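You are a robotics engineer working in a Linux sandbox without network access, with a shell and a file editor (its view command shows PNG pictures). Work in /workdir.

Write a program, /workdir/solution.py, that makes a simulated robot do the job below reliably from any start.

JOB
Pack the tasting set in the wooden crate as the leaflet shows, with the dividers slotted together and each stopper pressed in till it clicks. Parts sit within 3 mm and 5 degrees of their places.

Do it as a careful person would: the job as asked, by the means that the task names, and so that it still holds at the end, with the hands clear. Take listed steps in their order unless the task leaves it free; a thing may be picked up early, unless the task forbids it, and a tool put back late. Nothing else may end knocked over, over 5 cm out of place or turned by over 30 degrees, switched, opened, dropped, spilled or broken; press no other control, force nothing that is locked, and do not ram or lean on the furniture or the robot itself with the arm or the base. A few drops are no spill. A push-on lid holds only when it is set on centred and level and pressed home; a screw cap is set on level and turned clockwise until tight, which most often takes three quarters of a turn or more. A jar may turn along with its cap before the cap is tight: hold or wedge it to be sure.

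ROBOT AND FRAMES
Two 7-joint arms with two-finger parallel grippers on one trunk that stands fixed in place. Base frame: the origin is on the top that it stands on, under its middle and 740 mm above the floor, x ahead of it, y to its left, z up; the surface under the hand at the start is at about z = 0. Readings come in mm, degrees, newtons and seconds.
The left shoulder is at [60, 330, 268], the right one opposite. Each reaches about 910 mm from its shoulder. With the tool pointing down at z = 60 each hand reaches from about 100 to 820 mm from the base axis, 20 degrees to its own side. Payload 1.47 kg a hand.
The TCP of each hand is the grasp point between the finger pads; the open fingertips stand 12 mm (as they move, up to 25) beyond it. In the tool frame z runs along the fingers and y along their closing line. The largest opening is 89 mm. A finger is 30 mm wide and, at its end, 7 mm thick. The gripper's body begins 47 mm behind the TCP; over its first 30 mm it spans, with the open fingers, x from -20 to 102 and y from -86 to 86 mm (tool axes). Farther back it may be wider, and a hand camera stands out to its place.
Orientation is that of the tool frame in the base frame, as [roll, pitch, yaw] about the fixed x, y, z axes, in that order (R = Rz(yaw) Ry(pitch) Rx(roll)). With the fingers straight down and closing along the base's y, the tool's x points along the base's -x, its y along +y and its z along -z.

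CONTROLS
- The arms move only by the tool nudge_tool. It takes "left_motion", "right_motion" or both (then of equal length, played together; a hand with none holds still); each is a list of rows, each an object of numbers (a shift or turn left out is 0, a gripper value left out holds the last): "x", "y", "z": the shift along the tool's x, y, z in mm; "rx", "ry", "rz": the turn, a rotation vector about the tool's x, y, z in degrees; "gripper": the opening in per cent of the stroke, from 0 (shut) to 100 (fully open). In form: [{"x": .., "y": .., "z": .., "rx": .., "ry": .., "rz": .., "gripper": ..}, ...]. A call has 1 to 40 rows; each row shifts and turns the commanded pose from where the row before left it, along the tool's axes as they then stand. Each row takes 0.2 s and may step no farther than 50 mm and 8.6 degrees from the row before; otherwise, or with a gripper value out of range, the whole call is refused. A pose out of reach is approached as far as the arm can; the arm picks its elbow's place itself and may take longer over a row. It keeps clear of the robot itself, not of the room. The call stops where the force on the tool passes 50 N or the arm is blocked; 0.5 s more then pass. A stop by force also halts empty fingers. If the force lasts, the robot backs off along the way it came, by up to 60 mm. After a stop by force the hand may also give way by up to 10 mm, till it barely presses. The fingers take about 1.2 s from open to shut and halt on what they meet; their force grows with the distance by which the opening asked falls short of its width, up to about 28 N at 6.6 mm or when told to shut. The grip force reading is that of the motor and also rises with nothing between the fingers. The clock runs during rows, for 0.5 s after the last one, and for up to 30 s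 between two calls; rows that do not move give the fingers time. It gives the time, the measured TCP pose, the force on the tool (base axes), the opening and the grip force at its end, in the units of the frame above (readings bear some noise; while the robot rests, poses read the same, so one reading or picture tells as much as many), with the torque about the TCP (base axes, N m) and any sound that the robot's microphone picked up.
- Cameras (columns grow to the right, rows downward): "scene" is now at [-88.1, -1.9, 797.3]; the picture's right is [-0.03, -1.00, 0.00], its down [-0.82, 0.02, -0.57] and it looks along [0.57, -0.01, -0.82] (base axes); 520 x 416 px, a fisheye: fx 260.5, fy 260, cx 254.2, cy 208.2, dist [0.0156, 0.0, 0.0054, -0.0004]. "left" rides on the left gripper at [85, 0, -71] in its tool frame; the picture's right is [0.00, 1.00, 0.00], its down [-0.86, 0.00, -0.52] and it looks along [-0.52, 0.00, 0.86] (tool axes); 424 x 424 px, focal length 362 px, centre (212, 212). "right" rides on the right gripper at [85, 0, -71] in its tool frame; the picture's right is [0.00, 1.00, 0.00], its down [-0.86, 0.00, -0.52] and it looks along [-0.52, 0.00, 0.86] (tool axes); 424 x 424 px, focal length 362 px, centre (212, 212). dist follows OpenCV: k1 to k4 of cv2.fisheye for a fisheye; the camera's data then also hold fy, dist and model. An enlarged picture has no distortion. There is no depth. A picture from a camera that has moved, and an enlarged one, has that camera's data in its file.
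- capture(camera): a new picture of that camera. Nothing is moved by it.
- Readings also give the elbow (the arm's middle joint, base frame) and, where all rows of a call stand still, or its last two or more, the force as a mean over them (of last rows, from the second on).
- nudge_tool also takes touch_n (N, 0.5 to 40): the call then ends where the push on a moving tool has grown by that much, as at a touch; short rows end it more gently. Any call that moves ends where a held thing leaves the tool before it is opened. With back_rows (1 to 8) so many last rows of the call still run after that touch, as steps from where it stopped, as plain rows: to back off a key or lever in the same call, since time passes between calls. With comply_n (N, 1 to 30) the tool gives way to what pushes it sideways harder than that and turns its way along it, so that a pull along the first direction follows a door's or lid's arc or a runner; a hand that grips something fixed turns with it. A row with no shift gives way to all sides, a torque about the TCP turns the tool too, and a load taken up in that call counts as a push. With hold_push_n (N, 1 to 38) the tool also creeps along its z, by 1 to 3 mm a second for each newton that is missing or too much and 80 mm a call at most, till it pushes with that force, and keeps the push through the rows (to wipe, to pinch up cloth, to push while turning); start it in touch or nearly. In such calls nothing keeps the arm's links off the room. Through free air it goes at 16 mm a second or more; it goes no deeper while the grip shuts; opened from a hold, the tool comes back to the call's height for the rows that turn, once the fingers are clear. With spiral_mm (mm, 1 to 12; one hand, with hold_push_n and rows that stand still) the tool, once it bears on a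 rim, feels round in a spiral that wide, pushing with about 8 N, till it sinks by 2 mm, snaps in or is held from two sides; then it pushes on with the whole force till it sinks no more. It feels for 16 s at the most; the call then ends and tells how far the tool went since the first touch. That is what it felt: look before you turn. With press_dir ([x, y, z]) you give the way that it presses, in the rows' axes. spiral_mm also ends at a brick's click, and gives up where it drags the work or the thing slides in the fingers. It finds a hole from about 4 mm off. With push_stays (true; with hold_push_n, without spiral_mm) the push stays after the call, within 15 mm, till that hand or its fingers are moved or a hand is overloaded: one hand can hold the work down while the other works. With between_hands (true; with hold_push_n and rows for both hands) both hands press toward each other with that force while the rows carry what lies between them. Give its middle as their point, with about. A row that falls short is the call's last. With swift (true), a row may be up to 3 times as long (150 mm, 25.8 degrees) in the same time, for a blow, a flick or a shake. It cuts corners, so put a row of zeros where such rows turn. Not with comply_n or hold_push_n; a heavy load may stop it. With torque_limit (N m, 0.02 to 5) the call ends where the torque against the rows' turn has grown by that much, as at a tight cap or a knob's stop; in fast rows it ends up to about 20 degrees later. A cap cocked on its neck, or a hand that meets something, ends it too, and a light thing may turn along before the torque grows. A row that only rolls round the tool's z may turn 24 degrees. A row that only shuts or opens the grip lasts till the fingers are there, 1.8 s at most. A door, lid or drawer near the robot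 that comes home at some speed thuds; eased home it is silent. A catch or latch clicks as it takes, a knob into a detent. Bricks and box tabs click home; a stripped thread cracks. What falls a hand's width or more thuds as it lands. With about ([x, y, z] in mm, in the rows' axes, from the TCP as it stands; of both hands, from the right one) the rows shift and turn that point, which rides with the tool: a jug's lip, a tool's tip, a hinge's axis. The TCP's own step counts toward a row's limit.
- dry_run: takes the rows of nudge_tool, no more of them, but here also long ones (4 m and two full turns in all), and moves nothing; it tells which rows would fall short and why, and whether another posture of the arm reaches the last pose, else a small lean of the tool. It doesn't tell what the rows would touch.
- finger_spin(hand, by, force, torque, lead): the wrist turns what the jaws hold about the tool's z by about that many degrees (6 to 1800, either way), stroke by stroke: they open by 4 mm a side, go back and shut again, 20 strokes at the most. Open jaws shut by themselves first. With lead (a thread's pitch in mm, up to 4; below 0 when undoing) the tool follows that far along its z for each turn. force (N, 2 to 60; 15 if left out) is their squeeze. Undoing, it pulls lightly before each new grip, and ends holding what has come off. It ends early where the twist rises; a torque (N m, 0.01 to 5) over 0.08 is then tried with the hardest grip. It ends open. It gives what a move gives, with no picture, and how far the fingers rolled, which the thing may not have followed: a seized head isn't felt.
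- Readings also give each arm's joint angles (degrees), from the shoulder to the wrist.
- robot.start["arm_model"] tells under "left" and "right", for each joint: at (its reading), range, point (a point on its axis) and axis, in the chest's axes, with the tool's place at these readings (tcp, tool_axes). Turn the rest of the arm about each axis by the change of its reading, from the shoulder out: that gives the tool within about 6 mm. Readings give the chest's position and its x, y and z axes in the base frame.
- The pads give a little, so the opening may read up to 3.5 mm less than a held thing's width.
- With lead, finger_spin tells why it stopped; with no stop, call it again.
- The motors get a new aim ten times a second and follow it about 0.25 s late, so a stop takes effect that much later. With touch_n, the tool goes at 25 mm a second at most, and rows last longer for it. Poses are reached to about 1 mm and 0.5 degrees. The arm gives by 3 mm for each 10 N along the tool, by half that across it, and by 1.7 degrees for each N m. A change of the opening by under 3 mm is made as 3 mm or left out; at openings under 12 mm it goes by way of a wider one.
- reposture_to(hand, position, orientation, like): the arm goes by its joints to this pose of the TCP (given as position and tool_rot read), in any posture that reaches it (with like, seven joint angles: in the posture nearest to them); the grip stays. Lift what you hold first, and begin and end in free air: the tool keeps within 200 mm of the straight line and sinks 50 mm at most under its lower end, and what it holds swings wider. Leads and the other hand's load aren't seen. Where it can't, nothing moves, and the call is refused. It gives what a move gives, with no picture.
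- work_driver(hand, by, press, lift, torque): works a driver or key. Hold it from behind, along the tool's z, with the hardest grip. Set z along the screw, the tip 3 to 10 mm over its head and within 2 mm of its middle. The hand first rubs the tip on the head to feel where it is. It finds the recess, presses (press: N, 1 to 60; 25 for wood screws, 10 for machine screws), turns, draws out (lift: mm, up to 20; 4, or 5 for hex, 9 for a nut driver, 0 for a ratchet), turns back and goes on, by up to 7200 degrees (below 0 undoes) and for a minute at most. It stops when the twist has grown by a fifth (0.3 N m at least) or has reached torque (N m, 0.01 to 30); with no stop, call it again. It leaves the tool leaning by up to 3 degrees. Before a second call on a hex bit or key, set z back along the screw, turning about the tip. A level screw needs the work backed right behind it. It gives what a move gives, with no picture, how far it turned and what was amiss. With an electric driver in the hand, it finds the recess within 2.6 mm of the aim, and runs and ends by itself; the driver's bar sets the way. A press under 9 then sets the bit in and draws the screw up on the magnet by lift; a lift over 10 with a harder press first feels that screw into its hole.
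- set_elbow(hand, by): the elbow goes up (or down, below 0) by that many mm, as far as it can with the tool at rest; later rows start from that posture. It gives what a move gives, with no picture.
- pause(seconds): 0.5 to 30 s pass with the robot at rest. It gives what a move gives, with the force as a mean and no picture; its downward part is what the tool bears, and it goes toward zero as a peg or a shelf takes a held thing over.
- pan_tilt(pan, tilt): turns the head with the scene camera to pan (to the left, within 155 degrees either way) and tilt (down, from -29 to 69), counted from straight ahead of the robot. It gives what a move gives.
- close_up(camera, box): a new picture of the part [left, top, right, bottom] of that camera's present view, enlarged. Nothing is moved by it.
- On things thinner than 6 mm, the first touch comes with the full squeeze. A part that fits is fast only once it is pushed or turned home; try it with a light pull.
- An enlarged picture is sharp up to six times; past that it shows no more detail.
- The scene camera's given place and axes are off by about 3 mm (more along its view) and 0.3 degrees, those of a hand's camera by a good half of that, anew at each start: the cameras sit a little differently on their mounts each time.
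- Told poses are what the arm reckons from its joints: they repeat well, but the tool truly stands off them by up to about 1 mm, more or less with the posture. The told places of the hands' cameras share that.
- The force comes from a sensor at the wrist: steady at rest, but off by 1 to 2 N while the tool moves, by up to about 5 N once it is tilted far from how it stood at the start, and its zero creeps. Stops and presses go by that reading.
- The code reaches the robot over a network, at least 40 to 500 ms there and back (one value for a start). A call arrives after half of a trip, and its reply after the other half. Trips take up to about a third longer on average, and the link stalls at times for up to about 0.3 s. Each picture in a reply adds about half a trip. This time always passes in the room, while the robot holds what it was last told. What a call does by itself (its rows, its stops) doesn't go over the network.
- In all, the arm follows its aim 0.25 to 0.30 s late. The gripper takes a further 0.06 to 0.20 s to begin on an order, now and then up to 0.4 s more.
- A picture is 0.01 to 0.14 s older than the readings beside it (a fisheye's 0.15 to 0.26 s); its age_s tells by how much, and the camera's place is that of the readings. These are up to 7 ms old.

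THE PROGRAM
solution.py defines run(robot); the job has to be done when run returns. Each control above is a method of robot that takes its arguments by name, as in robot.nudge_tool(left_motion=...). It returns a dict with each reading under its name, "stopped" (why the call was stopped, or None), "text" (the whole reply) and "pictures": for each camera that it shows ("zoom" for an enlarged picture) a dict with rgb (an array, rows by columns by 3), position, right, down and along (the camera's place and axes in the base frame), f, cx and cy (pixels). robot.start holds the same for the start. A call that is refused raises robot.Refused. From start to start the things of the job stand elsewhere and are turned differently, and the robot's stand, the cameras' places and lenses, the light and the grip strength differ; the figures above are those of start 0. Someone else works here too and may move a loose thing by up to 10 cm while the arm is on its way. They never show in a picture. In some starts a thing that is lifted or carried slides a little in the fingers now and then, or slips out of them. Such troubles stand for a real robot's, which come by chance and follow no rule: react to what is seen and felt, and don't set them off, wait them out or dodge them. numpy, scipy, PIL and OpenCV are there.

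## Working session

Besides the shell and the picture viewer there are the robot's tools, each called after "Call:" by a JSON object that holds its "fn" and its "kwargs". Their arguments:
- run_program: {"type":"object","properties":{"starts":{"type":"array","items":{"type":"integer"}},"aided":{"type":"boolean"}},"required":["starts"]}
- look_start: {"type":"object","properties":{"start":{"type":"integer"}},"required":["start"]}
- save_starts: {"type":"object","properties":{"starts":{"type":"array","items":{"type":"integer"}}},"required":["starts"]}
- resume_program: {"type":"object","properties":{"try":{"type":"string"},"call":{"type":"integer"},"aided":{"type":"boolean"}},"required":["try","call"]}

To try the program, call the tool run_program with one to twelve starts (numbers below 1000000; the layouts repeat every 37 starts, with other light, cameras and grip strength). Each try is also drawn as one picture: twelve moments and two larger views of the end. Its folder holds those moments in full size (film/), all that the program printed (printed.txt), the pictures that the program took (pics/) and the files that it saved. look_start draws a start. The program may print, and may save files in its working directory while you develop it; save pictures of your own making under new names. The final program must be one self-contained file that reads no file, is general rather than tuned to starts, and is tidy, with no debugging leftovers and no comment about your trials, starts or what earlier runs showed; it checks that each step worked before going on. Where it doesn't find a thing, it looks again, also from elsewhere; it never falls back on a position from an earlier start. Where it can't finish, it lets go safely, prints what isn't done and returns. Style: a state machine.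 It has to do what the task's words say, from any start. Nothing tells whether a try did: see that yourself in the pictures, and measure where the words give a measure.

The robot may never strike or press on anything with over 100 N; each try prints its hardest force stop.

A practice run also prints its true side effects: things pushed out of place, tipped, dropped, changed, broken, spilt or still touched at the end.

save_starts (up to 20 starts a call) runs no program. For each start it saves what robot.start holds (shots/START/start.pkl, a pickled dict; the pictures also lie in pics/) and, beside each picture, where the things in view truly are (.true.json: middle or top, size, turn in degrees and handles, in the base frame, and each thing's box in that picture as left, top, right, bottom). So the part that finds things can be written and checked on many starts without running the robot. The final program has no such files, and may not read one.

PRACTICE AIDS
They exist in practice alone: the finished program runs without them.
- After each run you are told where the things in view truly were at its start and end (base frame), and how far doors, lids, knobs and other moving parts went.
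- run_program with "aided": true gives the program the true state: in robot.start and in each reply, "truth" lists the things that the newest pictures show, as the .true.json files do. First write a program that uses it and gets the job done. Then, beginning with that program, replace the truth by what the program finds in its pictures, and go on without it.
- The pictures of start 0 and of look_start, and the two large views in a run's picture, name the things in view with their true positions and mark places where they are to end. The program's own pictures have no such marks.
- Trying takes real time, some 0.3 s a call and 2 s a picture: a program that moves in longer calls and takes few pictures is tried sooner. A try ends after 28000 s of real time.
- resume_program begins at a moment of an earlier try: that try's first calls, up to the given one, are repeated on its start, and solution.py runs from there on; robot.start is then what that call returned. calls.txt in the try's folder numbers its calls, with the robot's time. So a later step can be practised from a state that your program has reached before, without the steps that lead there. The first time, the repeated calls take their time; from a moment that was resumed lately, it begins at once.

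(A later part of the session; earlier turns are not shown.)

```bash
cd /workdir && cat src/f_dividers.py src/g_world.py
```

```text
# ---------------------------------------------------------------- dividers

LONG, SHORT, DIVIDER_HEIGHT, DIVIDER_THICKNESS = 231.0, 166.0, 45.0, 3.0
SLOT_WIDTH, SLOT_MOUTH = 4.2, 10.0
RAIL_HALF, RAIL_HEIGHT, RAIL_OFFSET, RACK_PITCH = np.array([8.0, 92.0]), 12.0, 40.0, 40.0
RAIL_EDGES = mirrored(rectangle(RAIL_HALF, RAIL_HEIGHT, 4) + [RAIL_OFFSET, 0, 0, 0, 0, 0], 0)
DIVIDER_FIT = 0.25   # the score of a standing divider that is really there
FALLEN_FIT = 0.3     # and of a fallen one


def top_edges(length, spacing):
    """The long edges of a divider's top. Its frame lies at the middle of its foot, with x along it."""
    edges = mirrored(line((-length / 2, DIVIDER_THICKNESS / 2, DIVIDER_HEIGHT),
                          (length / 2, DIVIDER_THICKNESS / 2, DIVIDER_HEIGHT), Y, spacing), 1)
    from_slot = np.abs(edges[:, :1] - [-PITCH, 0, PITCH]).min(1)
    return edges[from_slot > SLOT_MOUTH / 2] if length == LONG else edges


def divider_score(views, length, p, R, mm):
    """How clearly a standing divider shows: by its bright top, and by its ends against the mat."""
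    x, top = length / 2, DIVIDER_HEIGHT
    tips = mirrored(line((x, -1, top), (x, 1, top), X, 0.7), 0)
    ends = mirrored(line((x, 0, 8), (x, 0, top), X, 4), 0)
    return (0.6 * bright_steps(views, top_edges(length, 4 * max(mm, 2)), p, R, min(mm, 2))
            + 0.15 * bright_steps(views, tips, p, R, mm) - 0.25 * grey_steps(views, ends, p, R, mm))


@dataclass(eq=False)
class Divider:
    length: float
    pose: Pose
    fallen: bool = False

    def __str__(self):
        return "long divider" if self.length == LONG else "short divider"

    @property
    def p(self):
        return self.pose.p

    @property
    def middle(self):
        return self.pose.out(DIVIDER_HEIGHT / 2 * Z)

    def frames(self, _):
        return self.pose.R @ about_z(np.array([0, math.pi]))

    def moved(self, pose):
        return replace(self, pose=pose @ self.pose)

    def skin(self):
        return self.pose.out(box_points((-self.length / 2, self.length / 2), (0, 0), (0, DIVIDER_HEIGHT), 15))

    def distance(self, points):
        return box_distance(self.pose.into(points) - DIVIDER_HEIGHT / 2 * Z,
                            np.array([self.length, DIVIDER_THICKNESS, DIVIDER_HEIGHT]) / 2)


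def fit_divider(views, divider, sizes=(2.0, 0.8)):
    pose, value = fit_flat(lambda p, R, mm: divider_score(views, divider.length, p, R, mm),
                           as_row(divider.pose), MAT_TOP, sizes, 100)
    return replace(divider, pose=pose), value


def find_dividers(views, mat, lengths):
    """The dividers of these lengths that stand in the rack, on the left part of the mat."""
    rows = np.stack(np.meshgrid(np.arange(-330, -200, 6.0), np.arange(-130, 150, 1.5), np.radians([-2, 0, 2])), -1).reshape(-1, 3)
    rows = np.column_stack([mat.out(rows * [1, 1, 0])[:, :2], rows[:, 2] + mat.yaw])
    scores = {length: divider_score(views, length, *flat_poses(rows, MAT_TOP), 4) for length in (SHORT, LONG)}
    free, pairs = np.ones(len(rows), bool), []
    for _ in lengths:
        x, y, yaw = rows[free][(scores[SHORT] + scores[LONG])[free].argmax()]
        aside = np.abs(flat_pose(x, y, 0, yaw).into(rows)[:, 1])
        starts = {length: rows[aside < 6][scores[length][aside < 6].argmax()] for length in scores}
        pairs.append({length: fit_divider(views, Divider(length, flat_pose(x, y, MAT_TOP, yaw)), (4, 2, 0.8))
                      for length, (x, y, yaw) in starts.items()})
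        free &= aside > 25
    pairs.sort(key=lambda pair: pair[LONG][1] - pair[SHORT][1])
    fits = [pair[length] for pair, length in zip(pairs, sorted(lengths))]
    return [divider for divider, value in fits if value > DIVIDER_FIT]


def fit_rack(views, guess):
    return fit_flat(lambda p, R, mm: bright_steps(views, RAIL_EDGES, p, R, mm), as_row(guess), MAT_TOP, (3, 1.5, 0.8), 90)[0]


def stands_in(rack, divider):
    ends = rack.into(divider.pose.out([divider.length / 2 * X, -divider.length / 2 * X]))[:, 1] / RACK_PITCH
    return RACK_PITCH * np.abs(ends - np.round(ends.mean())).max() < 5


@lru_cache(None)
def face_marks(length, spacing):
    """Around a divider's middle: its outline, the sides of its slots, and lines on its face that cross no edge."""
    a, b = length / 2, DIVIDER_HEIGHT / 2
    slots, up = ([-PITCH, 0, PITCH], 1) if length == LONG else ([-PITCH / 2, PITCH / 2], -1)
    return (np.vstack([mirrored(line((5 - a, 0, b), (a - 5, 0, b), Z, spacing), 2),
                       mirrored(line((a, 0, 6 - b), (a, 0, b - 6), X, spacing / 3), 0)]),
            np.vstack([line((x + side * SLOT_WIDTH / 2, 0, 3 * up), (x + side * SLOT_WIDTH / 2, 0, 15 * up), -side * X, 4)
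                       for x in slots for side in (-1, 1)]),
            np.vstack([line((12 - a, 0, -6 * up), (a - 12, 0, -6 * up), normal, spacing) for normal in (X, Z)]))


def fallen_score(views, length, p, R, mm):
    """How clearly a divider shows with its middle at these poses: as a plain wooden face with an outline and slots."""
    outline, slots, face = face_marks(length, 6 * max(mm, 1.5))
    total = 0
    for view in views:
        blur, reach = reach_for(view, p[0], mm)
        for edges, weight in [(outline, 1.0), (face, -0.8)] + [(slots, 0.4)] * (mm < 3):
            total = total + weight * strength(view.steps(view.colour(blur), *placed(edges, p, R), reach)).mean(1)
        total = total - 0.5 * view.at(view.greyness(blur) * view.free, placed(face, p, R)[0]).mean(1)
    return total / len(views)


def fit_fallen(views, divider, shift, swing, sizes=(2.5, 1.5, 0.8)):
    """Fit a divider in any pose. It may shift by about each row of shift and swing by about each row of swing."""
    def poses(rows):
        return divider.middle + rows[:, :len(shift)] @ shift, turn(rows[:, len(shift):] @ swing) @ divider.pose.R
    row = np.zeros(len(shift) + len(swing))
    for k, mm in enumerate(sizes):
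        row, value = maximise(lambda rows: fallen_score(views, divider.length, *poses(rows), mm) - 0.003 * (rows ** 2).sum(1),
                              row, np.full(len(row), 0.5 ** k), 8, 20 * len(row))
    (p,), (R,) = poses(row[None])
    seen = replace(divider, pose=Pose(p - DIVIDER_HEIGHT / 2 * R[:, 2], R))
    return seen, value / max(np.mean([view.sees(seen.skin()) for view in views]), 0.3)


def find_fallen(views, near, solid_distance):
    """The best pose of a divider that has fallen near there: many are drawn, and the best ones are bred ever finer."""
    rng, count, arm = np.random.default_rng(0), 60000, near.length / 2
    wide = rng.choice([1.0, 2.5], (count, 1))
    rows = np.column_stack([near.middle[:2] + wide * rng.normal(0, 35, (count, 2)), rng.uniform(3, RIM + 10, count),
                            rng.uniform(-2.4, 2.4, count), rng.normal(0, 0.1, count), near.pose.yaw + wide[:, 0] ** 2 * rng.normal(0, 0.15, count)])
    body = face_marks(near.length, 16)[0]

    def poses(rows):
        return rows[:, :3], Rotation.from_euler("xyz", rows[:, 3:]).as_matrix()

    def misfit(p, R):
        """How far it is from resting on something: in it, or above it."""
        return np.abs(solid_distance(placed(body, p, R)[0]).min(1) - DIVIDER_THICKNESS / 2)
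    for mm, kept in ((8, 3000), (6, 1500), (4, 600), (2.5, 200), (2, 60), (1.5, 1)):
        values = np.concatenate([fallen_score(views, near.length, *poses(part), mm) - 0.015 * (misfit(*poses(part)) - mm / 2).clip(0)
                                 for part in np.array_split(rows, len(rows) // 4000 + 1)])
        best = rows[np.argsort(-values)[:kept]]
        rows = np.repeat(best, 6, 0)
        rows = np.vstack([best, rows + 0.6 * mm * rng.standard_normal(rows.shape) / [1, 1, 1, 18, arm, arm]])
    (p,), (R,) = poses(best)
    return max((fit_fallen(views, Divider(near.length, Pose(p - DIVIDER_HEIGHT / 2 * side[:, 2], side), True),
                           R.T * [[4], [2], [2]], R.T * [[rad(6)], [rad(1)], [rad(1)]]) for side in (R, R * [1, -1, -1])),
               key=lambda fit: fit[1])


DIVIDER_SEATS = ([Divider(LONG, flat_pose(0, y, CRATE_FLOOR, 0)) for y in (PITCH / 2, -PITCH / 2)]
                 + [Divider(SHORT, flat_pose(x, 0, CRATE_FLOOR, math.pi / 2)) for x in (0, PITCH, -PITCH)])


def grid_edges(seats):
    """The edges of the crate's rim and of the dividers that sit in it."""
    return np.vstack([CRATE_EDGES] + [np.hstack(placed(top_edges(seat.length, 7), seat.pose.p, seat.pose.R)) for seat in seats])


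# ---------------------------------------------------------------- the table as a whole

def place(shape, colour, column):
    """Where a solid is to end, in the crate's frame."""
    x, y = (column - 1.5) * PITCH, (COLOURS.index(colour) - 1) * PITCH
    return Solid(shape, colour, np.array([x, y, CRATE_FLOOR + shape.half]), Z)


def stopper_on(bottle, pressed=False):
    """A stopper in the bottle's mouth; it stands a little proud till it is pressed in."""
    return Solid(STOPPER, "brown", bottle.along(BOTTLE.half + STOPPER.half - CORK_LENGTH + (not pressed)), bottle.axis)


BOTTLE_PLACES = [place(BOTTLE, colour, 0) for colour in COLOURS]
GLASS_PLACES = [place(GLASS, colour, column) for colour in COLOURS for column in (1, 2, 3)]
TABLE = ((-60, -620), (690, 420))
WALL_X = 700.0
AMPLE = 15.0        # more room than this makes no difference


def block_distance(pose, half, height, points):
    return box_distance(pose.into(points), np.append(half, height))


def rod_distance(a, b, radius, points):
    a, b = np.array(a, float), np.array(b, float)
    part = ((points - a) @ (b - a) / dist(a, b) ** 2).clip(0, 1)
    return np.linalg.norm(points - a - part[..., None] * (b - a), axis=-1) - radius


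def post_distance(x, y, radius, height, points):
    side, top = np.hypot(points[..., 0] - x, points[..., 1] - y) - radius, points[..., 2] - height
    return np.hypot(side.clip(0), top.clip(0)) + np.maximum(side, top).clip(None, 0)


def find_cloth(views):
    """Points that fill the yellow cloth: those that no view shows as anything else."""
    grid = np.stack(np.meshgrid(np.arange(0, 700, 6.0), np.arange(-760, -150, 6.0), np.arange(3, 64, 6.0)), -1).reshape(-1, 3)
    yellow = other = 0
    for view in views:
        cloth = cv2.morphologyEx(view.mask("yellow"), cv2.MORPH_CLOSE, np.ones((9, 9)))
        glass = sum(view.mask(name) for name in COLOURS)
        yellow = yellow + view.at(cloth * view.free, grid)
        other = other + view.at((1 - cloth - glass).clip(0) * view.free, grid)
    return grid[(yellow > 1.5) & (other < 0.5)]


class World:
    """What is known of the things on the table."""

    def __init__(self):
        self.mat = self.crate = self.stand = self.rack = self.leaflet = flat_pose(5000, 0, 0, 0)    # not seen yet
        self.cloth = None
        self.other_arm = None                       # as balls, while both arms are over the table
        self.dividers, self.loose = [], []          # dividers and solids still to be packed
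        self.seated = []                            # the filled ones of DIVIDER_SEATS
        self.packed = {}                            # place: the solid in it, in the crate's frame
        self.corked, self.pressed = set(), set()    # places of bottles

    def contents(self):
        solids = {place: solid.moved(self.crate) for place, solid in self.packed.items()}
        return [*solids.values()] + [stopper_on(solids[place]) for place in solids if place in self.corked]

    def unseen(self):
        """The shapes and colours of the solids that are neither packed nor known to lie about."""
        wanted = Counter([(place.shape, place.colour) for place in BOTTLE_PLACES + GLASS_PLACES if place not in self.packed]
                         + [(STOPPER, "brown")] * (len(BOTTLE_PLACES) - len(self.corked)))
        return wanted - Counter((solid.shape, solid.colour) for solid in self.loose)

    def free_seats(self):
        return [seat for seat in DIVIDER_SEATS if seat not in self.seated]

    def places_for(self, solid):
        """The free places for a solid, the nearest first; a stopper's are those of the open bottles."""
        if solid.shape is STOPPER:
            return [place for place in reversed(BOTTLE_PLACES) if place in self.packed and place not in self.corked]
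        free = [place for place in BOTTLE_PLACES + GLASS_PLACES
                if place not in self.packed and (place.shape, place.colour) == (solid.shape, solid.colour)]
        return sorted(free, key=lambda place: dist(self.crate.out(place.p), solid.p) > PITCH / 2)

    def ground(self, points, upright=True):
        """The height of what a thing would rest on at these places; only upright ones go into holes and cells."""
        flat = points * [1, 1, 0]

        def on(pose, half):
            return (np.abs(pose.into(flat)[..., :2]) < half).all(-1)
        in_hole = np.linalg.norm(flat[..., None, :2] - stand_holes(self.stand)[:, :2], axis=-1).min(-1) < 13
        return np.select([in_hole & upright, on(self.stand, STAND_HALF), on(self.crate, CRATE_INSIDE), on(self.mat, MAT_HALF)],
                         [MAT_TOP + STAND_HEIGHT - CORK_LENGTH + 1, MAT_TOP + STAND_HEIGHT, FLOOR if upright else RIM - 1, MAT_TOP], 0.0)

    def wood_distance(self, points):
        """From the crate and the stand. Once its cells are complete, the crate counts as a block."""
        crate = block_distance(self.crate, CRATE_HALF, CRATE_HEIGHT, points)
        if self.free_seats() and (inside := crate < AMPLE).any():
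            local = self.crate.into(points[inside])
            hollow = box_distance(local - (CRATE_FLOOR + 100) * Z, np.append(CRATE_INSIDE, 100))
            crate[inside] = np.minimum.reduce([np.maximum(crate[inside], -hollow)] + [seat.distance(local) for seat in self.seated])
        return np.minimum(crate, block_distance(self.stand, STAND_HALF, STAND_HEIGHT, points))

    def rack_distance(self, points):
        return box_distance(np.abs(self.rack.into(points)) - RAIL_OFFSET * X, np.append(RAIL_HALF, RAIL_HEIGHT))

    def firm_distance(self, points):
        return np.minimum.reduce([points[..., 2], block_distance(self.mat, MAT_HALF, MAT_TOP, points), self.wood_distance(points)])

    def support_distance(self, points):
        """From all that a fallen divider may rest on."""
        return np.minimum.reduce([self.firm_distance(points), self.rack_distance(points)] + [other.distance(points) for other in self.dividers])

    def room(self, centres, radii, without=None, enough=AMPLE):
        """How far balls are from everything but the table, the mat, the crate and the stand."""
        x, y, z = np.moveaxis(self.leaflet.into(centres), -1, 0)
        leaflet = np.maximum.reduce([np.abs(x) - LEAFLET_HALF_WIDTH - 3, z * LEAFLET_UP[1] - y * LEAFLET_UP[2] - 3,
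                                     y - 190, z - LEAFLET_LENGTH * LEAFLET_UP[2] - 5])
        room = np.minimum.reduce(
            [leaflet, WALL_X - centres[..., 0], self.rack_distance(centres),
             post_distance(0, 0, 53, 57, centres), box_distance(centres - [0, 0, 104], np.array([80, 30, 12])),
             rod_distance((-20, 0, 60), (-130, 0, 750), 33, centres)]
            + [post_distance(*shoulder(hand)[:2], *size, centres) for hand in SIDE for size in ((68, 18), (64, 330))]) - radii
        if self.other_arm is not None:
            for *centre, radius in self.other_arm:
                room = np.minimum(room, np.linalg.norm(centres - centre, axis=-1) - radii - radius)
        radii = np.broadcast_to(radii, room.shape)
        low = centres[..., 2] - radii < 130 + enough
        points, sizes, nearest = centres[low], radii[low], room[low]
        for thing in self.dividers + self.loose + self.contents():
            if without is None or dist(thing.p[:2], without.p[:2]) > 8:
                near = np.linalg.norm(points - thing.p, axis=-1) - sizes < enough + (125 if isinstance(thing, Divider) else 55)
                if near.any():
                    nearest[near] = np.minimum(nearest[near], thing.distance(points[near]) - sizes[near])
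        if self.cloth is not None:
            near = box_distance(points - (self.cloth.mins + self.cloth.maxes) / 2, (self.cloth.maxes - self.cloth.mins) / 2) - sizes < enough
            nearest[near] = np.minimum(nearest[near], self.cloth.query(points[near])[0] - sizes[near])
        room[low] = nearest
        return room.clip(None, enough)

    def clearance(self, centres, radii, without=None):
        """The least room of each set of balls. Flat, firm things are known well, so less room is needed there."""
        return np.minimum(4 * (self.firm_distance(centres) - radii - 1.2), self.room(centres, radii, without)).min(-1)

    def spots(self, without, count, shun=None):
        """Free, level places on which a thing can be set down, away from the one to shun."""
        grid = np.stack(np.meshgrid(np.arange(140, 620, 15.0), np.arange(-520, 420, 15.0), [0.0]), -1).reshape(-1, 3)
        grid[:, 2] = self.ground(grid)
        level = np.ptp(self.ground(grid[:, None] + 36 * heading(np.arange(8) * math.pi / 4)), axis=1) < 1
        room = np.minimum(self.room(grid + 15 * Z, 0.0, without, 100.0), self.wood_distance(grid))
        merit = np.where(level & (room > 45), room - 0.1 * np.linalg.norm(grid - [330, -200, 0], axis=1), -np.inf)
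        if shun is not None:
            merit[np.linalg.norm(grid - shun.p, axis=1) < 200] = -np.inf
        spots = []
        while len(spots) < count and merit.max() > -np.inf:
            spots.append(grid[merit.argmax()])
            merit[np.linalg.norm(grid - spots[-1], axis=1) < 100] = -np.inf
        return spots

    def skyline(self):
        """A height that no loose thing reaches, wherever someone may have put it."""
        return max([RIM] + [MAT_TOP + 2 * solid.shape.half for solid in self.loose]) + 8
```

```bash
cd /workdir && cat src/a_geometry.py src/c_robot.py src/i_arm.py
```

```text
"""Packs the tasting set in the wooden crate, as the leaflet shows.

The program is a state machine (class Job, at the end). Things are found by fitting their
known shapes to the pictures, every grasp is planned against a model of the table, and each
step is checked by sight and by feel before the next one begins.
Lengths are in mm, in the robot's base frame; angles are in radians unless said otherwise.
"""
import math
from collections import Counter
from copy import copy
from dataclasses import dataclass, replace
from functools import lru_cache
from itertools import product

import cv2
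import numpy as np
from scipy.spatial import cKDTree
from scipy.spatial.transform import Rotation

# ---------------------------------------------------------------- geometry

X, Y, Z = np.eye(3)
rad = math.radians


def unit(v):
    return v / np.maximum(np.linalg.norm(v, axis=-1, keepdims=True), 1e-9)


def dot(a, b):
    return (a * b).sum(-1)


def dist(a, b=0.0):
    return float(np.linalg.norm(np.subtract(a, b)))


def wrap(angle):
    return (angle + math.pi) % (2 * math.pi) - math.pi


def turn(rotvec):
    """Rotation matrices of rotation vectors (..., 3)."""
    v = np.asarray(rotvec, float)
    return Rotation.from_rotvec(v.reshape(-1, 3)).as_matrix().reshape(v.shape[:-1] + (3, 3))


def rotvec(matrix):
    m = np.asarray(matrix)
    return Rotation.from_matrix(m.reshape(-1, 3, 3)).as_rotvec().reshape(m.shape[:-1])


def about_z(angle):
    return turn(np.multiply.outer(angle, Z))


def heading(angle):
    return np.stack([np.cos(angle), np.sin(angle), np.zeros_like(angle)], -1)


def between(a, b):
    """The least rotation that takes direction a to direction b."""
    axis = np.cross(a, b)
    return turn(unit(axis) * math.atan2(dist(axis), a @ b))


@dataclass
class Pose:
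    p: np.ndarray
    R: np.ndarray

    def __matmul__(self, other):
        return Pose(self.p + self.R @ other.p, self.R @ other.R)

    def inverse(self):
        return Pose(-self.R.T @ self.p, self.R.T)

    def out(self, points):
        """Points of this frame, in the frame around it."""
        return np.asarray(points, float) @ self.R.T + self.p

    def into(self, points):
        return (np.asarray(points, float) - self.p) @ self.R

    def shifted(self, shift):
        return Pose(self.p + shift, self.R)

    def at_height(self, z):
        return self.shifted((z - self.p[2]) * Z)

    def towards(self, other, part):
        return Pose(self.p + part * (other.p - self.p), self.R @ turn(part * rotvec(self.R.T @ other.R)))

    def angle_to(self, other):
        return dist(rotvec(self.R.T @ other.R))

    @property
    def yaw(self):
        return math.atan2(self.R[1, 0], self.R[0, 0])


def flat_pose(x, y, z, yaw):
    return Pose(np.array([x, y, z], float), about_z(yaw))


def box_distance(points, half):
    """How far points lie outside a box around the origin; inside it, below zero."""
    outside = np.abs(points) - half
    return np.linalg.norm(outside.clip(0), axis=-1) + outside.max(-1).clip(None, 0)


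def maximise(score, start, spread, rounds=8, size=80):
    """Cross-entropy search; score takes a batch of parameter rows. Gives the best row and its score."""
    rng = np.random.default_rng(0)
    best, mean = np.array(start, float), np.array(start, float)
    spread = np.array(spread, float)
    cover, top = np.eye(len(spread)), -np.inf
    for _ in range(rounds):
        steps = rng.standard_normal((size, len(spread))) @ np.linalg.cholesky(cover).T
        rows = np.vstack([best, mean, mean + steps * spread])
        values = score(rows)
        order = np.argsort(-values)
        best, top = rows[order[0]], values[order[0]]
        elite = rows[order[:max(8, size // 6)]]
        steps = (elite - mean) / np.maximum(spread, 1e-9)
        cover = 0.25 * cover + 0.75 * steps.T @ steps / len(elite) + 1e-9 * np.eye(len(spread))
        mean = elite.mean(0)
    return best, float(top)


# ---------------------------------------------------------------- the robot's own shape

SIDE = {"left": -1, "right": 1}
JOINT_LOW = np.radians([-175, -116, -175, -3, -175, -95, -175])
JOINT_HIGH = np.radians([175, 118, 175, 181, 175, 178, 175])
STROKE = 88.8
CAMERA_AT = np.array([85.3, 0.0, -70.6])     # in the tool frame
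CAMERA_DIP = rad(58.84)                      # below level, with the tool pointing down
FINGERS_DOWN = np.diag([-1.0, 1.0, -1.0])


def tool_down(yaw, lean=0.0):
    return about_z(yaw) @ turn(lean * Y) @ FINGERS_DOWN


def shoulder(hand):
    return np.array([60.0, -330.0 * SIDE[hand], 268.0])


def forward(hand, q):
    """TCP, tool axes, joint places and joint axes for joint angles (..., 7)."""
    links = [shoulder(hand), (0, 0, 0), (0, 0, 293), (52.5, 0, 0), (-77.5, 0, 342.5), (0, 0, 0), (-76, 0, 97)]
    R = np.broadcast_to(np.eye(3), q.shape[:-1] + (3, 3))
    p, places, axes = 0.0, [], []
    for i, link in enumerate(links):
        axis = Y if i % 2 else SIDE[hand] * Z
        p = p + R @ np.array(link, float)
        places.append(p)
        axes.append(R @ axis)
        R = R @ turn(q[..., i, None] * axis)
    return p + 149.8 * R[..., 2], R * [-1, -1, 1], np.stack(places, -2), np.stack(axes, -2)


def joint_margin(q):
    return np.minimum(q - JOINT_LOW, JOINT_HIGH - q).min(-1)


def follow(hand, q, p, R, steps=8):
    """The joints that a straight move to (p, R) ends in, kept off their limits, and how far it falls short."""
    p0, R0, _, _ = forward(hand, q)
    swing = rotvec(R @ R0.swapaxes(-1, -2))
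    for part in [*np.linspace(0, 1, steps + 1)[1:], 1, 1, 1]:
        tcp, tool, places, axes = forward(hand, q)
        error = np.concatenate([p0 + part * (p - p0) - tcp,
                                300 * rotvec(turn(part * swing) @ R0 @ tool.swapaxes(-1, -2))], -1)
        J = np.concatenate([np.cross(axes, tcp[..., None, :] - places), 300 * axes], -1)
        solver = J @ np.linalg.inv(J.swapaxes(-1, -2) @ J + 60 * np.eye(6))
        relief = np.clip(q, JOINT_LOW + rad(18), JOINT_HIGH - rad(18)) - q
        step = relief + (solver @ (error - (relief[..., None, :] @ J)[..., 0, :])[..., None])[..., 0]
        step *= np.minimum(1, 0.5 / np.abs(step).max(-1, keepdims=True).clip(1e-9))
        q = np.clip(q + step, JOINT_LOW + rad(2), JOINT_HIGH - rad(2))
    return q, np.linalg.norm(error, axis=-1)


def posture(hand, p, R, flipped=False):
    """An elbow-up posture for tool poses, and how far it falls short. With the wrist flipped, it reaches nearer in."""
    reach = p - 200 * R[..., 2] - shoulder(hand)
    azimuth = np.arctan2(reach[..., 1], reach[..., 0])
    yaw = np.arctan2(-R[..., 1, 0] - R[..., 0, 1], R[..., 1, 1] - R[..., 0, 0])
    seed = np.radians([80, -25, -80, 140, 150, -45, 15] if flipped else [0, -25, 0, 125, 0, 80, 180])
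    q = np.broadcast_to(seed, azimuth.shape + (7,)).copy()
    q[..., 0] += SIDE[hand] * azimuth
    q[..., 6] = wrap(q[..., 6] + SIDE[hand] * (azimuth - yaw)).clip(-rad(165), rad(165))
    return follow(hand, q, p, R, 10)


def is_flipped(q):
    return abs(q[4]) > rad(125)


def written_like(q, other):
    """Of the two sets of shoulder angles that give a posture, the one nearer to another posture's."""
    twin = np.r_[wrap(q[0] + math.pi), -q[1], wrap(q[2] + math.pi), q[3:]]
    return min(q, twin, key=lambda angles: np.abs(angles - other).sum())


def tip_reach(gap):
    """How far the fingertips stand beyond the TCP."""
    return math.sqrt(55 ** 2 - (35.5 - (STROKE - gap) / 2) ** 2) - 30.3


def box_points(xs, ys, zs, spacing):
    """Points on the faces of a box."""
    ticks = [np.linspace(a, b, max(2, math.ceil(abs(b - a) / spacing) + 1)) for a, b in (xs, ys, zs)]
    grid = np.stack(np.meshgrid(*ticks, indexing="ij"), -1)
    face = np.ones(grid.shape[:3], bool)
    face[1:-1, 1:-1, 1:-1] = False
    return grid[face]


def balls(points, radius=0.0):
    return np.column_stack([points, np.broadcast_to(radius, len(points))])


def finger_parts(gap):
    """The convex parts of one finger, each as balls (x, y, z, radius) in the tool frame."""
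    y, tip = gap / 2, tip_reach(gap)
    elbow = [np.interp(gap, [0, 44, STROKE], v) for v in ([46, 64, 79], [-45, -53, -70])]
    link = [(x, *yz) for yz in np.linspace((y + 11, tip - 46), elbow, 7) for x in (-4, 4)]
    return [balls(box_points((-15.5, 15.5), (y, y + 7), (tip - 43, tip), 8)),
            balls(box_points((-9, 9), (y + 7, y + 13.5), (tip - 43, tip - 10), 9)),
            balls(link, 7.5)]


def finger_balls(gap):
    finger = np.vstack(finger_parts(gap))
    return np.vstack([finger, finger * [1, -1, 1, 1]])


def hand_balls(gap):
    body = [(x * w, y, z, 10) for z, w in ((-57, 13), (-80, 17), (-105, 21), (-135, 24))
            for x in (-1, 1) for y in (-41, -20, 0, 20, 41)]
    back = [(-41, y, z, 11) for y in (-9, 9) for z in (-93, -112)]
    camera = [(96, 0, -84, 20), (75, 0, -101, 8), (55, 0, -114, 8)]
    wrist = [(0, 0, z, 44) for z in (-170, -205, -245)] + [(0, y, -172, 13) for y in (-48, 48)]
    return np.vstack([finger_balls(gap), body, back, camera, wrist])


def arm_balls(hand, q):
    """Balls along the forearm and wrist for postures (..., 7)."""
    places = forward(hand, q)[2]
    elbow, wrist, flange = places[..., 3, :], places[..., 4, :], places[..., 6, :]
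    centres = np.stack([elbow + t * (wrist - elbow) for t in (0, 0.3, 0.55, 0.8, 1)] + [(wrist + flange) / 2], -2)
    return centres, np.array([85, 80, 75, 70, 65, 50.0])


def hide_robot(view, joints, tools, gaps, own=None):
    """Mark what the arms, the fingers and the head's mast hide in a view."""
    around = unit(box_points((-1, 1), (-1, 1), (-1, 1), 1))

    def capsule(a, b, radius):
        for t in np.linspace(0, 1, 5)[:-1]:
            view.hide(np.vstack([a + (b - a) * s + radius * around for s in (t, t + 0.25)]))
    view.hide(box_points((-100, 76), (-28, 28), (95, 108), 200))
    view.hide(np.vstack([53 * heading(np.linspace(0, 6.3, 16)) + z * Z for z in (0, 60)]))
    capsule(np.array([-20.0, 0, 110]), np.array([-90.0, 0, 520]), 22)
    for hand in SIDE:
        places, axes = forward(hand, joints[hand])[2:]
        foot = shoulder(hand) * [1, 1, 0]
        view.hide(np.vstack([foot + r * heading(np.linspace(0, 6.3, 16)) + z * Z for r, z in ((66, 0), (56, 230))]))
        capsule(places[1] - 55 * axes[1], places[1] + 55 * axes[1], 68)
        capsule(places[1], places[3], 85)
        for part in finger_parts(gaps[hand]):
            for flip in (1, -1):
                hull = (part[:, None, :3] + (part[:, None, 3:] + 0.4) * around).reshape(-1, 3)
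                view.hide(tools[hand].out(hull * [1, flip, 1]))
        if hand != own:
            capsule(places[3], places[4], 80)
            capsule(places[4], tools[hand].out([0, 0, -95]), 62)
            capsule(tools[hand].out([30, 0, -125]), tools[hand].out([96, 0, -84]), 20)


def calibrate_mount(views):
    """The shift of a hand's camera, found from the outline of its open fingers. Views are in the tool frame."""
    y = STROKE / 2
    edges = mirrored(np.vstack([line((11, y + 0.7, 12), (-10, y + 0.7, 12), (0, -0.7, 0.7), 1.2),
                                line((-15, y + 0.2, 6), (-15, y + 0.25, -15), (-0.7, -0.7, 0), 1.2),
                                line((16, y + 6.7, 9), (16, y + 6.7, 2), Y, 0.6),
                                line((14.2, y + 3, 11.5), (14.2, y + 6, 11.5), Z, 0.2)]), 1)

    def score(shifts, blur):
        points, total = edges[:, :3] - shifts[:, None], 0
        for view in views:
            step = view.steps(view.colour(blur), points, edges[:, 3:], 1.3 * blur + 0.3)
            total = total + (strength(step, 0.4) - 0.5 * soft(step[..., 0], 0.4)).mean(1)
        return total / len(views)
    shift, _ = maximise(lambda s: score(s, 2.5), [0, 0, 0], [1.8] * 3, 7, 200)
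    return maximise(lambda s: score(s, 0.8), shift, [0.4] * 3)



# ---------------------------------------------------------------- arms and cameras

class Trouble(Exception):
    """A step didn't go as planned."""


GIVE = 1.2      # N for each mm that the tool is sent into something firm


def as_step(change):
    return dict(zip(("x", "y", "z", "rx", "ry", "rz"), map(float, [*change.p, *np.degrees(rotvec(change.R))])))


def snapped(start, pose):
    """The arm goes by whole steps of 1 mm and half a degree: the nearest to a pose that they lead to."""
    def whole(change, step):
        return np.where(np.abs(change) > 0.65 * step, np.round(change / step) * step, 0.0)
    return Pose(start.p + whole(pose.p - start.p, 1.0), turn(whole(rotvec(pose.R @ start.R.T), rad(0.5))) @ start.R)


def steps_along(start, poses, mm, degrees=8.0):
    """Rows that lead through the poses, with a rest at each sharp corner."""
    rows, direction = [], None
    for pose in poses:
        shift = pose.p - start.p
        if dist(shift) > 5:
            if direction is not None and unit(shift) @ direction < 0.7:
                rows += [{}, {}]
            direction = unit(shift)
        count = math.ceil(max(dist(shift) / mm, start.angle_to(pose) / rad(degrees)) - 1e-6)
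        way = [start.towards(pose, part) for part in np.linspace(0, 1, count + 1)]
        rows += [as_step(a.inverse() @ b) for a, b in zip(way, way[1:])]
        start = pose
    return rows


class Arms:
    def __init__(self, robot):
        self.robot, self.readings = robot, robot.start

    def tool(self, hand):
        return Pose(np.array(self.readings[f"{hand}_position"], float),
                    Rotation.from_euler("xyz", self.readings[f"{hand}_tool_rot"], degrees=True).as_matrix())

    def joints(self, hand):
        return np.radians(self.readings[f"{hand}_joint angles"])

    def gap(self, hand):
        return self.readings[f"{hand}_finger_gap"]

    def force(self, hand):
        return np.array(self.readings[f"{hand}_wrist_force"], float)

    def play(self, hand, rows, touch=None):
        """Run rows; tells whether a touch ended them."""
        for first in range(0, len(rows), 40):
            self.readings = self.robot.nudge_tool(**{f"{hand}_motion": rows[first:first + 40]}, **({"touch_n": touch} if touch else {}))
            stop = self.readings["stopped"]
            if stop and touch and "as much as was asked" in stop:
                return True
            if stop:
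                raise Trouble(stop)
        return False

    def hindrance(self, hand, poses):
        """What would keep the arm from going through the poses, if anything."""
        picks = np.unique(np.r_[0, 1, np.linspace(0, len(poses) - 1, 36).astype(int), len(poses) - 2].clip(0, len(poses) - 1))
        rows = steps_along(self.tool(hand), [poses[i] for i in picks], 4000, 170)
        rows = [row for row in rows if row]
        text = self.robot.dry_run(**{f"{hand}_motion": rows})["text"] if rows else ""
        return "" if "every row is in reach" in text else text

    def move(self, hand, poses, mm=45.0, touch=None, gap=None):
        start = self.tool(hand)
        rows = steps_along(start, [*poses[:-1], snapped(start, poses[-1])], mm) + [{}]
        if gap is not None:
            rows[0] = dict(rows[0], gripper=100 * gap / STROKE)
        return self.play(hand, rows, touch)

    def reach(self, hand, pose, touch=None):
        """Make up what the tool is short of a pose, and come to rest."""
        for _ in range(2):
            tool = self.tool(hand)
            if not steps_along(tool, [snapped(tool, pose)], 25.0):
                return False
            if self.move(hand, [pose], 25.0, touch):
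                return True
        if dist(self.tool(hand).p, pose.p) > 3:
            raise Trouble("the arm falls short")
        return False

    def shift(self, hand, shifts):
        """Shift the tool's aim, which lies beyond the tool while that bears on something."""
        R = self.tool(hand).R
        self.play(hand, [as_step(Pose(shift @ R, np.eye(3))) for shift in shifts] + [{}])

    def grip(self, hand, gap):
        self.play(hand, [{"gripper": 100 * gap / STROKE}, {}, {}])

    def rest(self):
        self.readings = self.robot.pause(seconds=0.5)

    def raise_elbow(self, hand, q):
        """Bring the elbow back up, if it has sagged from where it is in that posture."""
        sag = forward(hand, q)[2][3, 2] - self.readings[f"{hand}_elbow"][2]
        if sag > 15:
            self.readings = self.robot.set_elbow(hand=hand, by=float(sag))

    def reposture(self, hand, q):
        """Go to a posture by the joints; tells whether the robot found a way."""
        p, R = forward(hand, q)[:2]
        try:
            self.readings = self.robot.reposture_to(hand=hand, position=p.tolist(), like=np.degrees(q).tolist(),
                                                    orientation=Rotation.from_matrix(R).as_euler("xyz", degrees=True).tolist())
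        except self.robot.Refused:
            return False
        return is_flipped(self.joints(hand)) == is_flipped(q)


@dataclass
class Shot:
    """A picture, and how the arms stood."""
    camera: str
    picture: dict
    joints: dict
    tools: dict
    gaps: dict


class Eyes:
    def __init__(self, robot, arms):
        self.robot, self.arms = robot, arms
        self.plain = dict(robot.start["pictures"])       # each camera's last picture that was not enlarged
        self.casts = {camera: np.zeros(2) for camera in self.plain}
        self.mounts = {hand: arms.tool(hand).inverse() @ View(self.plain[hand]).pose for hand in SIDE}
        self.head = None
        self.correction = None                           # of the scene camera's pose, as the head now stands

    def turn_head(self, pan, tilt):
        if self.head != (pan, tilt):
            self.head, self.correction = (pan, tilt), None
            self.arms.readings = self.robot.pan_tilt(pan=pan, tilt=tilt)
            self.arms.rest()
            self.shoot("scene")

    def shoot(self, camera, at=None, half=0.0):
        """Take a picture; with a point, an enlarged one that reaches about that far around it."""
        if at is None:
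            picture = self.plain[camera] = self.robot.capture(camera=camera)["pictures"][camera]
        else:
            plain = View(self.plain[camera])
            if camera in SIDE:
                plain.pose = self.arms.tool(camera) @ self.mounts[camera]
            size = np.array(plain.free.shape[::-1], float)
            reach = min(half * plain.f / dist(at, plain.pose.p), size.min() / 2)
            centre = plain.project(at).clip(reach, size - reach)
            picture = self.robot.close_up(camera=camera, box=[*map(float, centre - reach), *map(float, centre + reach)])["pictures"]["zoom"]
        return Shot(camera, picture, *({hand: read(hand) for hand in SIDE} for read in (self.arms.joints, self.arms.tool, self.arms.gap)))

    def develop(self, shot):
        view = View(shot.picture, self.casts[shot.camera])
        if shot.camera in SIDE:
            view.pose = shot.tools[shot.camera] @ self.mounts[shot.camera]
        elif self.correction:
            view.pose = self.correction @ view.pose
        hide_robot(view, shot.joints, shot.tools, shot.gaps, shot.camera)
        return view

    def look(self, camera, at=None, half=0.0):
        return self.develop(self.shoot(camera, at, half))

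    def calibrate(self, shots):
        """Learn a camera's colour cast and, for a hand with open fingers, its true place; gives the views."""
        camera = shots[0].camera
        self.casts[camera] = np.median([colour_cast(shot.picture["rgb"]) for shot in shots], axis=0)
        if camera in SIDE:
            views = [View(shot.picture, self.casts[camera]) for shot in shots]
            for view in views:
                view.pose = self.mounts[camera]
            self.mounts[camera] = self.mounts[camera].shifted(calibrate_mount(views)[0])
        return [self.develop(shot) for shot in shots]
```

```bash
cd /workdir && cat src/d_fixtures.py && cat tmp/t12.py tmp/t11.py | head -70 && cat replay.py && ls runs | tail -30 | tr '\n' ' '
```

```text
# ---------------------------------------------------------------- crate, mat, leaflet and stand

MAT_HALF, MAT_TOP = np.array([400.0, 150.0]), 9.0
CRATE_HALF, CRATE_INSIDE = np.array([122.5, 92.0]), np.array([112.5, 84.0])
CRATE_HEIGHT, CRATE_FLOOR, PITCH = 52.0, 6.0, 57.0
RIM, FLOOR = MAT_TOP + CRATE_HEIGHT, MAT_TOP + CRATE_FLOOR
STAND_HALF, STAND_HEIGHT, STAND_PITCH = np.array([76.0, 15.0]), 15.0, 55.0
LEAFLET_HALF_WIDTH, LEAFLET_LENGTH, LEAFLET_SLOPE = 210.0, 297.0, rad(59)
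LEAFLET_UP = np.array([0, math.cos(LEAFLET_SLOPE), math.sin(LEAFLET_SLOPE)])


def rectangle(half, z, spacing, outward=1):
    """Its edges; the short sides are sampled more densely, so that they count about as much as the long ones."""
    a, b = half
    return np.vstack([mirrored(line((-a, b, z), (a, b, z), outward * Y, spacing), 1),
                      mirrored(line((a, -b, z), (a, b, z), outward * X, spacing * max(b / a, 0.35)), 0)])


def flat_poses(rows, z):
    """Places and turns for rows of x, y and yaw."""
    return np.column_stack([rows[:, :2], np.full(len(rows), z)]), about_z(rows[:, 2])


def grid_search(score, xs, ys, yaws):
    rows = np.stack(np.meshgrid(xs, ys, yaws), -1).reshape(-1, 3)
    values = np.concatenate([score(part) for part in np.array_split(rows, len(rows) // 4000 + 1)])
    return rows[values.argmax()]


def reach_for(view, point, mm):
    """A blur and an edge reach, in pixels, for detail of about this size."""
    blur = min((0.8, 1.6, 3.2, 6.4), key=lambda b: abs(math.log(b * 1.5 * view.pixel_size(point) / mm)))
    return blur, 1.5 * blur


def grey_steps(views, edges, p, R, mm):
    """How much greyer than their surround these outlines are."""
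    points, normals = placed(edges, p, R)
    total = 0
    for view in views:
        blur, reach = reach_for(view, p[0], mm)
        total = total + view.steps(view.greyness(blur), points, normals, reach).mean(1)
    return total / len(views)


def bright_steps(views, edges, p, R, mm):
    """How clearly these edges show as those of a bright, flat top."""
    points, normals = placed(edges, p, R)
    total = 0
    for view in views:
        blur, reach = reach_for(view, p[0], mm)
        step = view.steps(view.colour(blur), points, normals, reach)
        total = total + (0.5 * strength(step) + 0.5 * soft(step[..., 0], 0.25)).mean(1)
    return total / len(views)


def fit_flat(score, start, z, sizes, arm):
    """Fit x, y and yaw from coarse to fine; arm is the thing's half length."""
    for mm in sizes:
        start, value = maximise(lambda rows: score(*flat_poses(rows, z), mm), start, [mm, mm, mm / arm], 6, 60)
    return flat_pose(start[0], start[1], z, start[2]), value


def as_row(pose):
    return [pose.p[0], pose.p[1], pose.yaw]


MAT_EDGES = rectangle(MAT_HALF, MAT_TOP, 40)
CRATE_EDGES = np.vstack([rectangle(CRATE_HALF, CRATE_HEIGHT, 6), rectangle(CRATE_INSIDE, CRATE_HEIGHT, 6, -1)])
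STAND_EDGES = rectangle(STAND_HALF, STAND_HEIGHT, 5)
LEAFLET_EDGES = np.vstack([line((-LEAFLET_HALF_WIDTH, 0, 3), (LEAFLET_HALF_WIDTH, 0, 3), -LEAFLET_UP, 20),
                           mirrored(line(LEAFLET_HALF_WIDTH * X, LEAFLET_HALF_WIDTH * X + 200 * LEAFLET_UP, X, 10), 0)])


def fit_crate(views, guess, sizes=(2.5, 0.8), edges=CRATE_EDGES):
    """The crate's frame, and the score of the part of its edges that is in view."""
    pose, value = fit_flat(lambda p, R, mm: bright_steps(views, edges, p, R, mm), as_row(guess), MAT_TOP, sizes, 100)
    return pose, value / max(np.mean([view.sees(pose.out(edges[:, :3])) for view in views]), 0.1)


def find_crate(views):
    """The crate's frame: x runs along its rows to the leaflet's right, y to the back row."""
    row = grid_search(lambda rows: bright_steps(views, CRATE_EDGES[::5], *flat_poses(rows, MAT_TOP), 6),
                      np.arange(200, 520, 8), np.arange(-220, 300, 8), np.radians(np.arange(-160, 20, 6)))
    return fit_crate(views, flat_pose(row[0], row[1], MAT_TOP, row[2]), (4, 1.5))


def find_mat(views):
    row = grid_search(lambda rows: grey_steps(views, MAT_EDGES, *flat_poses(rows, 0), 10),
                      np.arange(200, 520, 10), np.arange(-220, 300, 10), np.radians(np.arange(-102, -77, 2)))
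    return fit_mat(views, flat_pose(row[0], row[1], 0, row[2]))


def fit_mat(views, guess):
    return fit_flat(lambda p, R, mm: grey_steps(views, MAT_EDGES, p, R, mm), as_row(guess), 0, (5, 2), 300)


def find_leaflet(views, mat):
    """The frame at the middle of the leaning leaflet's lower edge, behind the mat."""
    def score(p, R, mm):
        return grey_steps(views, LEAFLET_EDGES, p, R, mm) + 0.5 * bright_steps(views, LEAFLET_EDGES, p, R, mm)
    x, y, _ = mat.out([0, MAT_HALF[1], 0])
    row = grid_search(lambda rows: score(*flat_poses(rows, 0), 6), x + np.arange(-10, 80, 6),
                      y + np.arange(-100, 100, 6), mat.yaw + np.radians(np.arange(-12, 13, 2)))
    return fit_flat(score, row, 0, (4, 1.5), 200)


def find_stand(views, mat):
    """The wooden block with holes for the stoppers, near the mat's front edge."""
    def score(p, R, mm):
        return bright_steps(views, STAND_EDGES, p, R, mm) - 0.5 * grey_steps(views, STAND_EDGES, p, R, mm)
    x, y, _ = mat.out([0, -MAT_HALF[1], 0])
    row = grid_search(lambda rows: score(*flat_poses(rows, MAT_TOP), 4), x + np.arange(10, 46, 4),
                      y + np.arange(-120, 120, 4), mat.yaw + np.radians([-4, 0, 4]))
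    return fit_flat(score, row, MAT_TOP, (3, 1), 70)


def stand_holes(stand):
    return stand.out([(x, 0, STAND_HEIGHT) for x in (-STAND_PITCH, 0, STAND_PITCH)])


def register(views, crate, mat):
    """The correction of the scene camera's pose that makes it agree with the hand cameras."""
    eye = views[0].pose
    sigma = np.array([3, 3, 4, rad(0.3), rad(0.3), rad(0.3)])

    def score(rows, mm):
        R = eye.R @ turn(-rows[:, 3:]) @ eye.R.T
        moved = [((R @ (pose.p - eye.out(rows[:, :3]))[..., None])[..., 0] + eye.p, R @ pose.R)
                 for pose in (crate, mat)]
        return (bright_steps(views, CRATE_EDGES, *moved[0], mm) + grey_steps(views, MAT_EDGES, *moved[1], mm)
                - 0.002 * ((rows / sigma) ** 2).sum(1))
    row, _ = maximise(lambda rows: score(rows, 4), np.zeros(6), sigma, 8, 150)
    row, _ = maximise(lambda rows: score(rows, 1.5), row, 0.4 * sigma, 10, 150)
    return eye @ Pose(row[:3], turn(row[3:])) @ eye.inverse()

__name__='x'
exec(open('/workdir/tmp/t11.py').read())
job,fake=replay('026_start7',120); w=job.world
vs=[job.eyes.develop(load_shots([223],fake)[0])]+job.eyes.calibrate(load_shots([230,237],fake))
w.dividers=find_dividers(vs,w.mat,[SHORT]*3+[LONG]); w.seated=[DIVIDER_SEATS[1]]
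w.rack=fit_rack(vs,flat_pose(363,392,9,w.mat.yaw)); print(w.rack.p,np.degrees(w.rack.yaw),[stands_in(w.rack,d) for d in w.dividers])
for v in vs:
    for d in w.dividers: v.hide(d.skin())
t=time.time(); d,q=find_fallen(vs,Divider(LONG,flat_pose(445,398,79,-math.pi/2)),w.support_distance)
print(d.middle,d.pose.R.T.round(2).tolist(),np.degrees(np.arccos(d.pose.R[2,2])),q,time.time()-t)
M=Pose(d.middle,d.pose.R)
Image.fromarray(np.hstack([draw(v,M.out(np.vstack(face_marks(LONG,6)[:2])[:,:3]),k=2)[:848] for v in vs[1:]])).save('/workdir/tmp/m.png')
exec(open('/workdir/replay.py').read())
def load_shots(idx,fake):
    out=[]
    for i in idx:
        r=fake.reply(i); cam=fake.calls[i][1]['camera']; pic=list(r['pictures'].values())[0]
        j=i
        while not (isinstance(fake.calls[j][2],dict) and 'left_position' in fake.calls[j][2]): j-=1
        st=fake.calls[j][2]
        out.append((Shot(cam,pic,{h:np.radians(st[h+'_joint angles']) for h in SIDE},{h:tool(st,h) for h in SIDE},{h:st[h+'_finger_gap'] for h in SIDE})))
    return out
if __name__=='__main__':
    job,fake=replay('026_start7',120)
    vs=job.eyes.calibrate(load_shots([230,237],fake)); w=job.world; w.rack=Pose(w.mat.out([-265,0,9]),w.mat.R)
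    print(w.mat.p,w.rack.p)
    k=4; xs=np.arange(-70,70,1/k); ys=np.arange(-120,120,1/k)
    G=np.stack(np.meshgrid(ys,xs),-1)[...,::-1]
    ims=[]
    for v in vs:
        P_=w.rack.out(np.dstack([G,np.full(G.shape[:2],12.)]))
        im=v.at(v.rgb,P_).copy()
        for t in range(-120,120,20): im[:8,int((t+120)*k)]=(255,0,0)
        for t in range(-60,70,20): im[int((t+70)*k),:12]=(255,0,0)
        ims.append(im)
    Image.fromarray(np.hstack(ims)).save('/workdir/tmp/m.png')
"replay(run, upto): runs the present src against a recorded try; stops (raising Stop) at call number upto or where the calls diverge"
import sys,os,glob,pickle; sys.path.insert(0,'/workdir')
exec(open('/workdir/dev.py').read())
OPT=dict(replay=1); exec(open('/workdir/devtail.py').read())
class Stop(BaseException): pass
class Fake:
    class Refused(Exception): pass
    def __init__(s,run,upto=None):
        s.dir=glob.glob('/workdir/runs/%s*'%run)[0]; s.start,s.calls=pickle.load(open(s.dir+'/calls.pkl','rb')); s.i=0; s.upto=upto
        s.files=sorted((f for f in glob.glob(s.dir+'/pics/*.png') if not os.path.basename(f).startswith('000')),key=lambda f:int(os.path.basename(f).split('_')[0]))
        s.pic={}; k=0
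        for i,(n,kw,r) in enumerate(s.calls):
            if isinstance(r,dict) and r.get('pictures'):
                for c in r['pictures']:
                    if k<len(s.files): s.pic[i,c]=s.files[k]
                    k+=1
    def reply(s,i):
        r=dict(s.calls[i][2])
        if r.get('pictures'): r['pictures']={c:dict(v,rgb=np.array(Image.open(s.pic[i,c]).convert('RGB'))) for c,v in r['pictures'].items()}
        return r
    def __getattr__(s,name):
        def call(**kw):
            if s.i==s.upto or s.i>=len(s.calls): raise Stop('end')
            n,k,r=s.calls[s.i]
            if n!=name: raise Stop('diverged at %d: %s was %s'%(s.i,name,n))
            s.i+=1
            if isinstance(r,str): raise s.Refused(r)
            return s.reply(s.i-1)
        return call
def replay(run,upto=None):
    os.chdir('/workdir/tmp'); fake=Fake(run,upto); rec=Rec(fake); job=Job(rec); instrument(rec,job)
    try: job.run()
    except Stop as e: print('stopped:',e,fake.i)
    os.chdir('/workdir'); return job,fake
023_start1 023_start2 023_start4 024_start0 024_start1 024_start3 024_start4 024_start5 024_start6 025_start14 025_start16 025_start5 025_start7 025_start9 026_start10 026_start11 026_start12 026_start13 026_start4 026_start7 026_start8 026_start9 027_start10 027_start12 027_start13 027_start16 027_start21 027_start26 027_start3 027_start9 
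```

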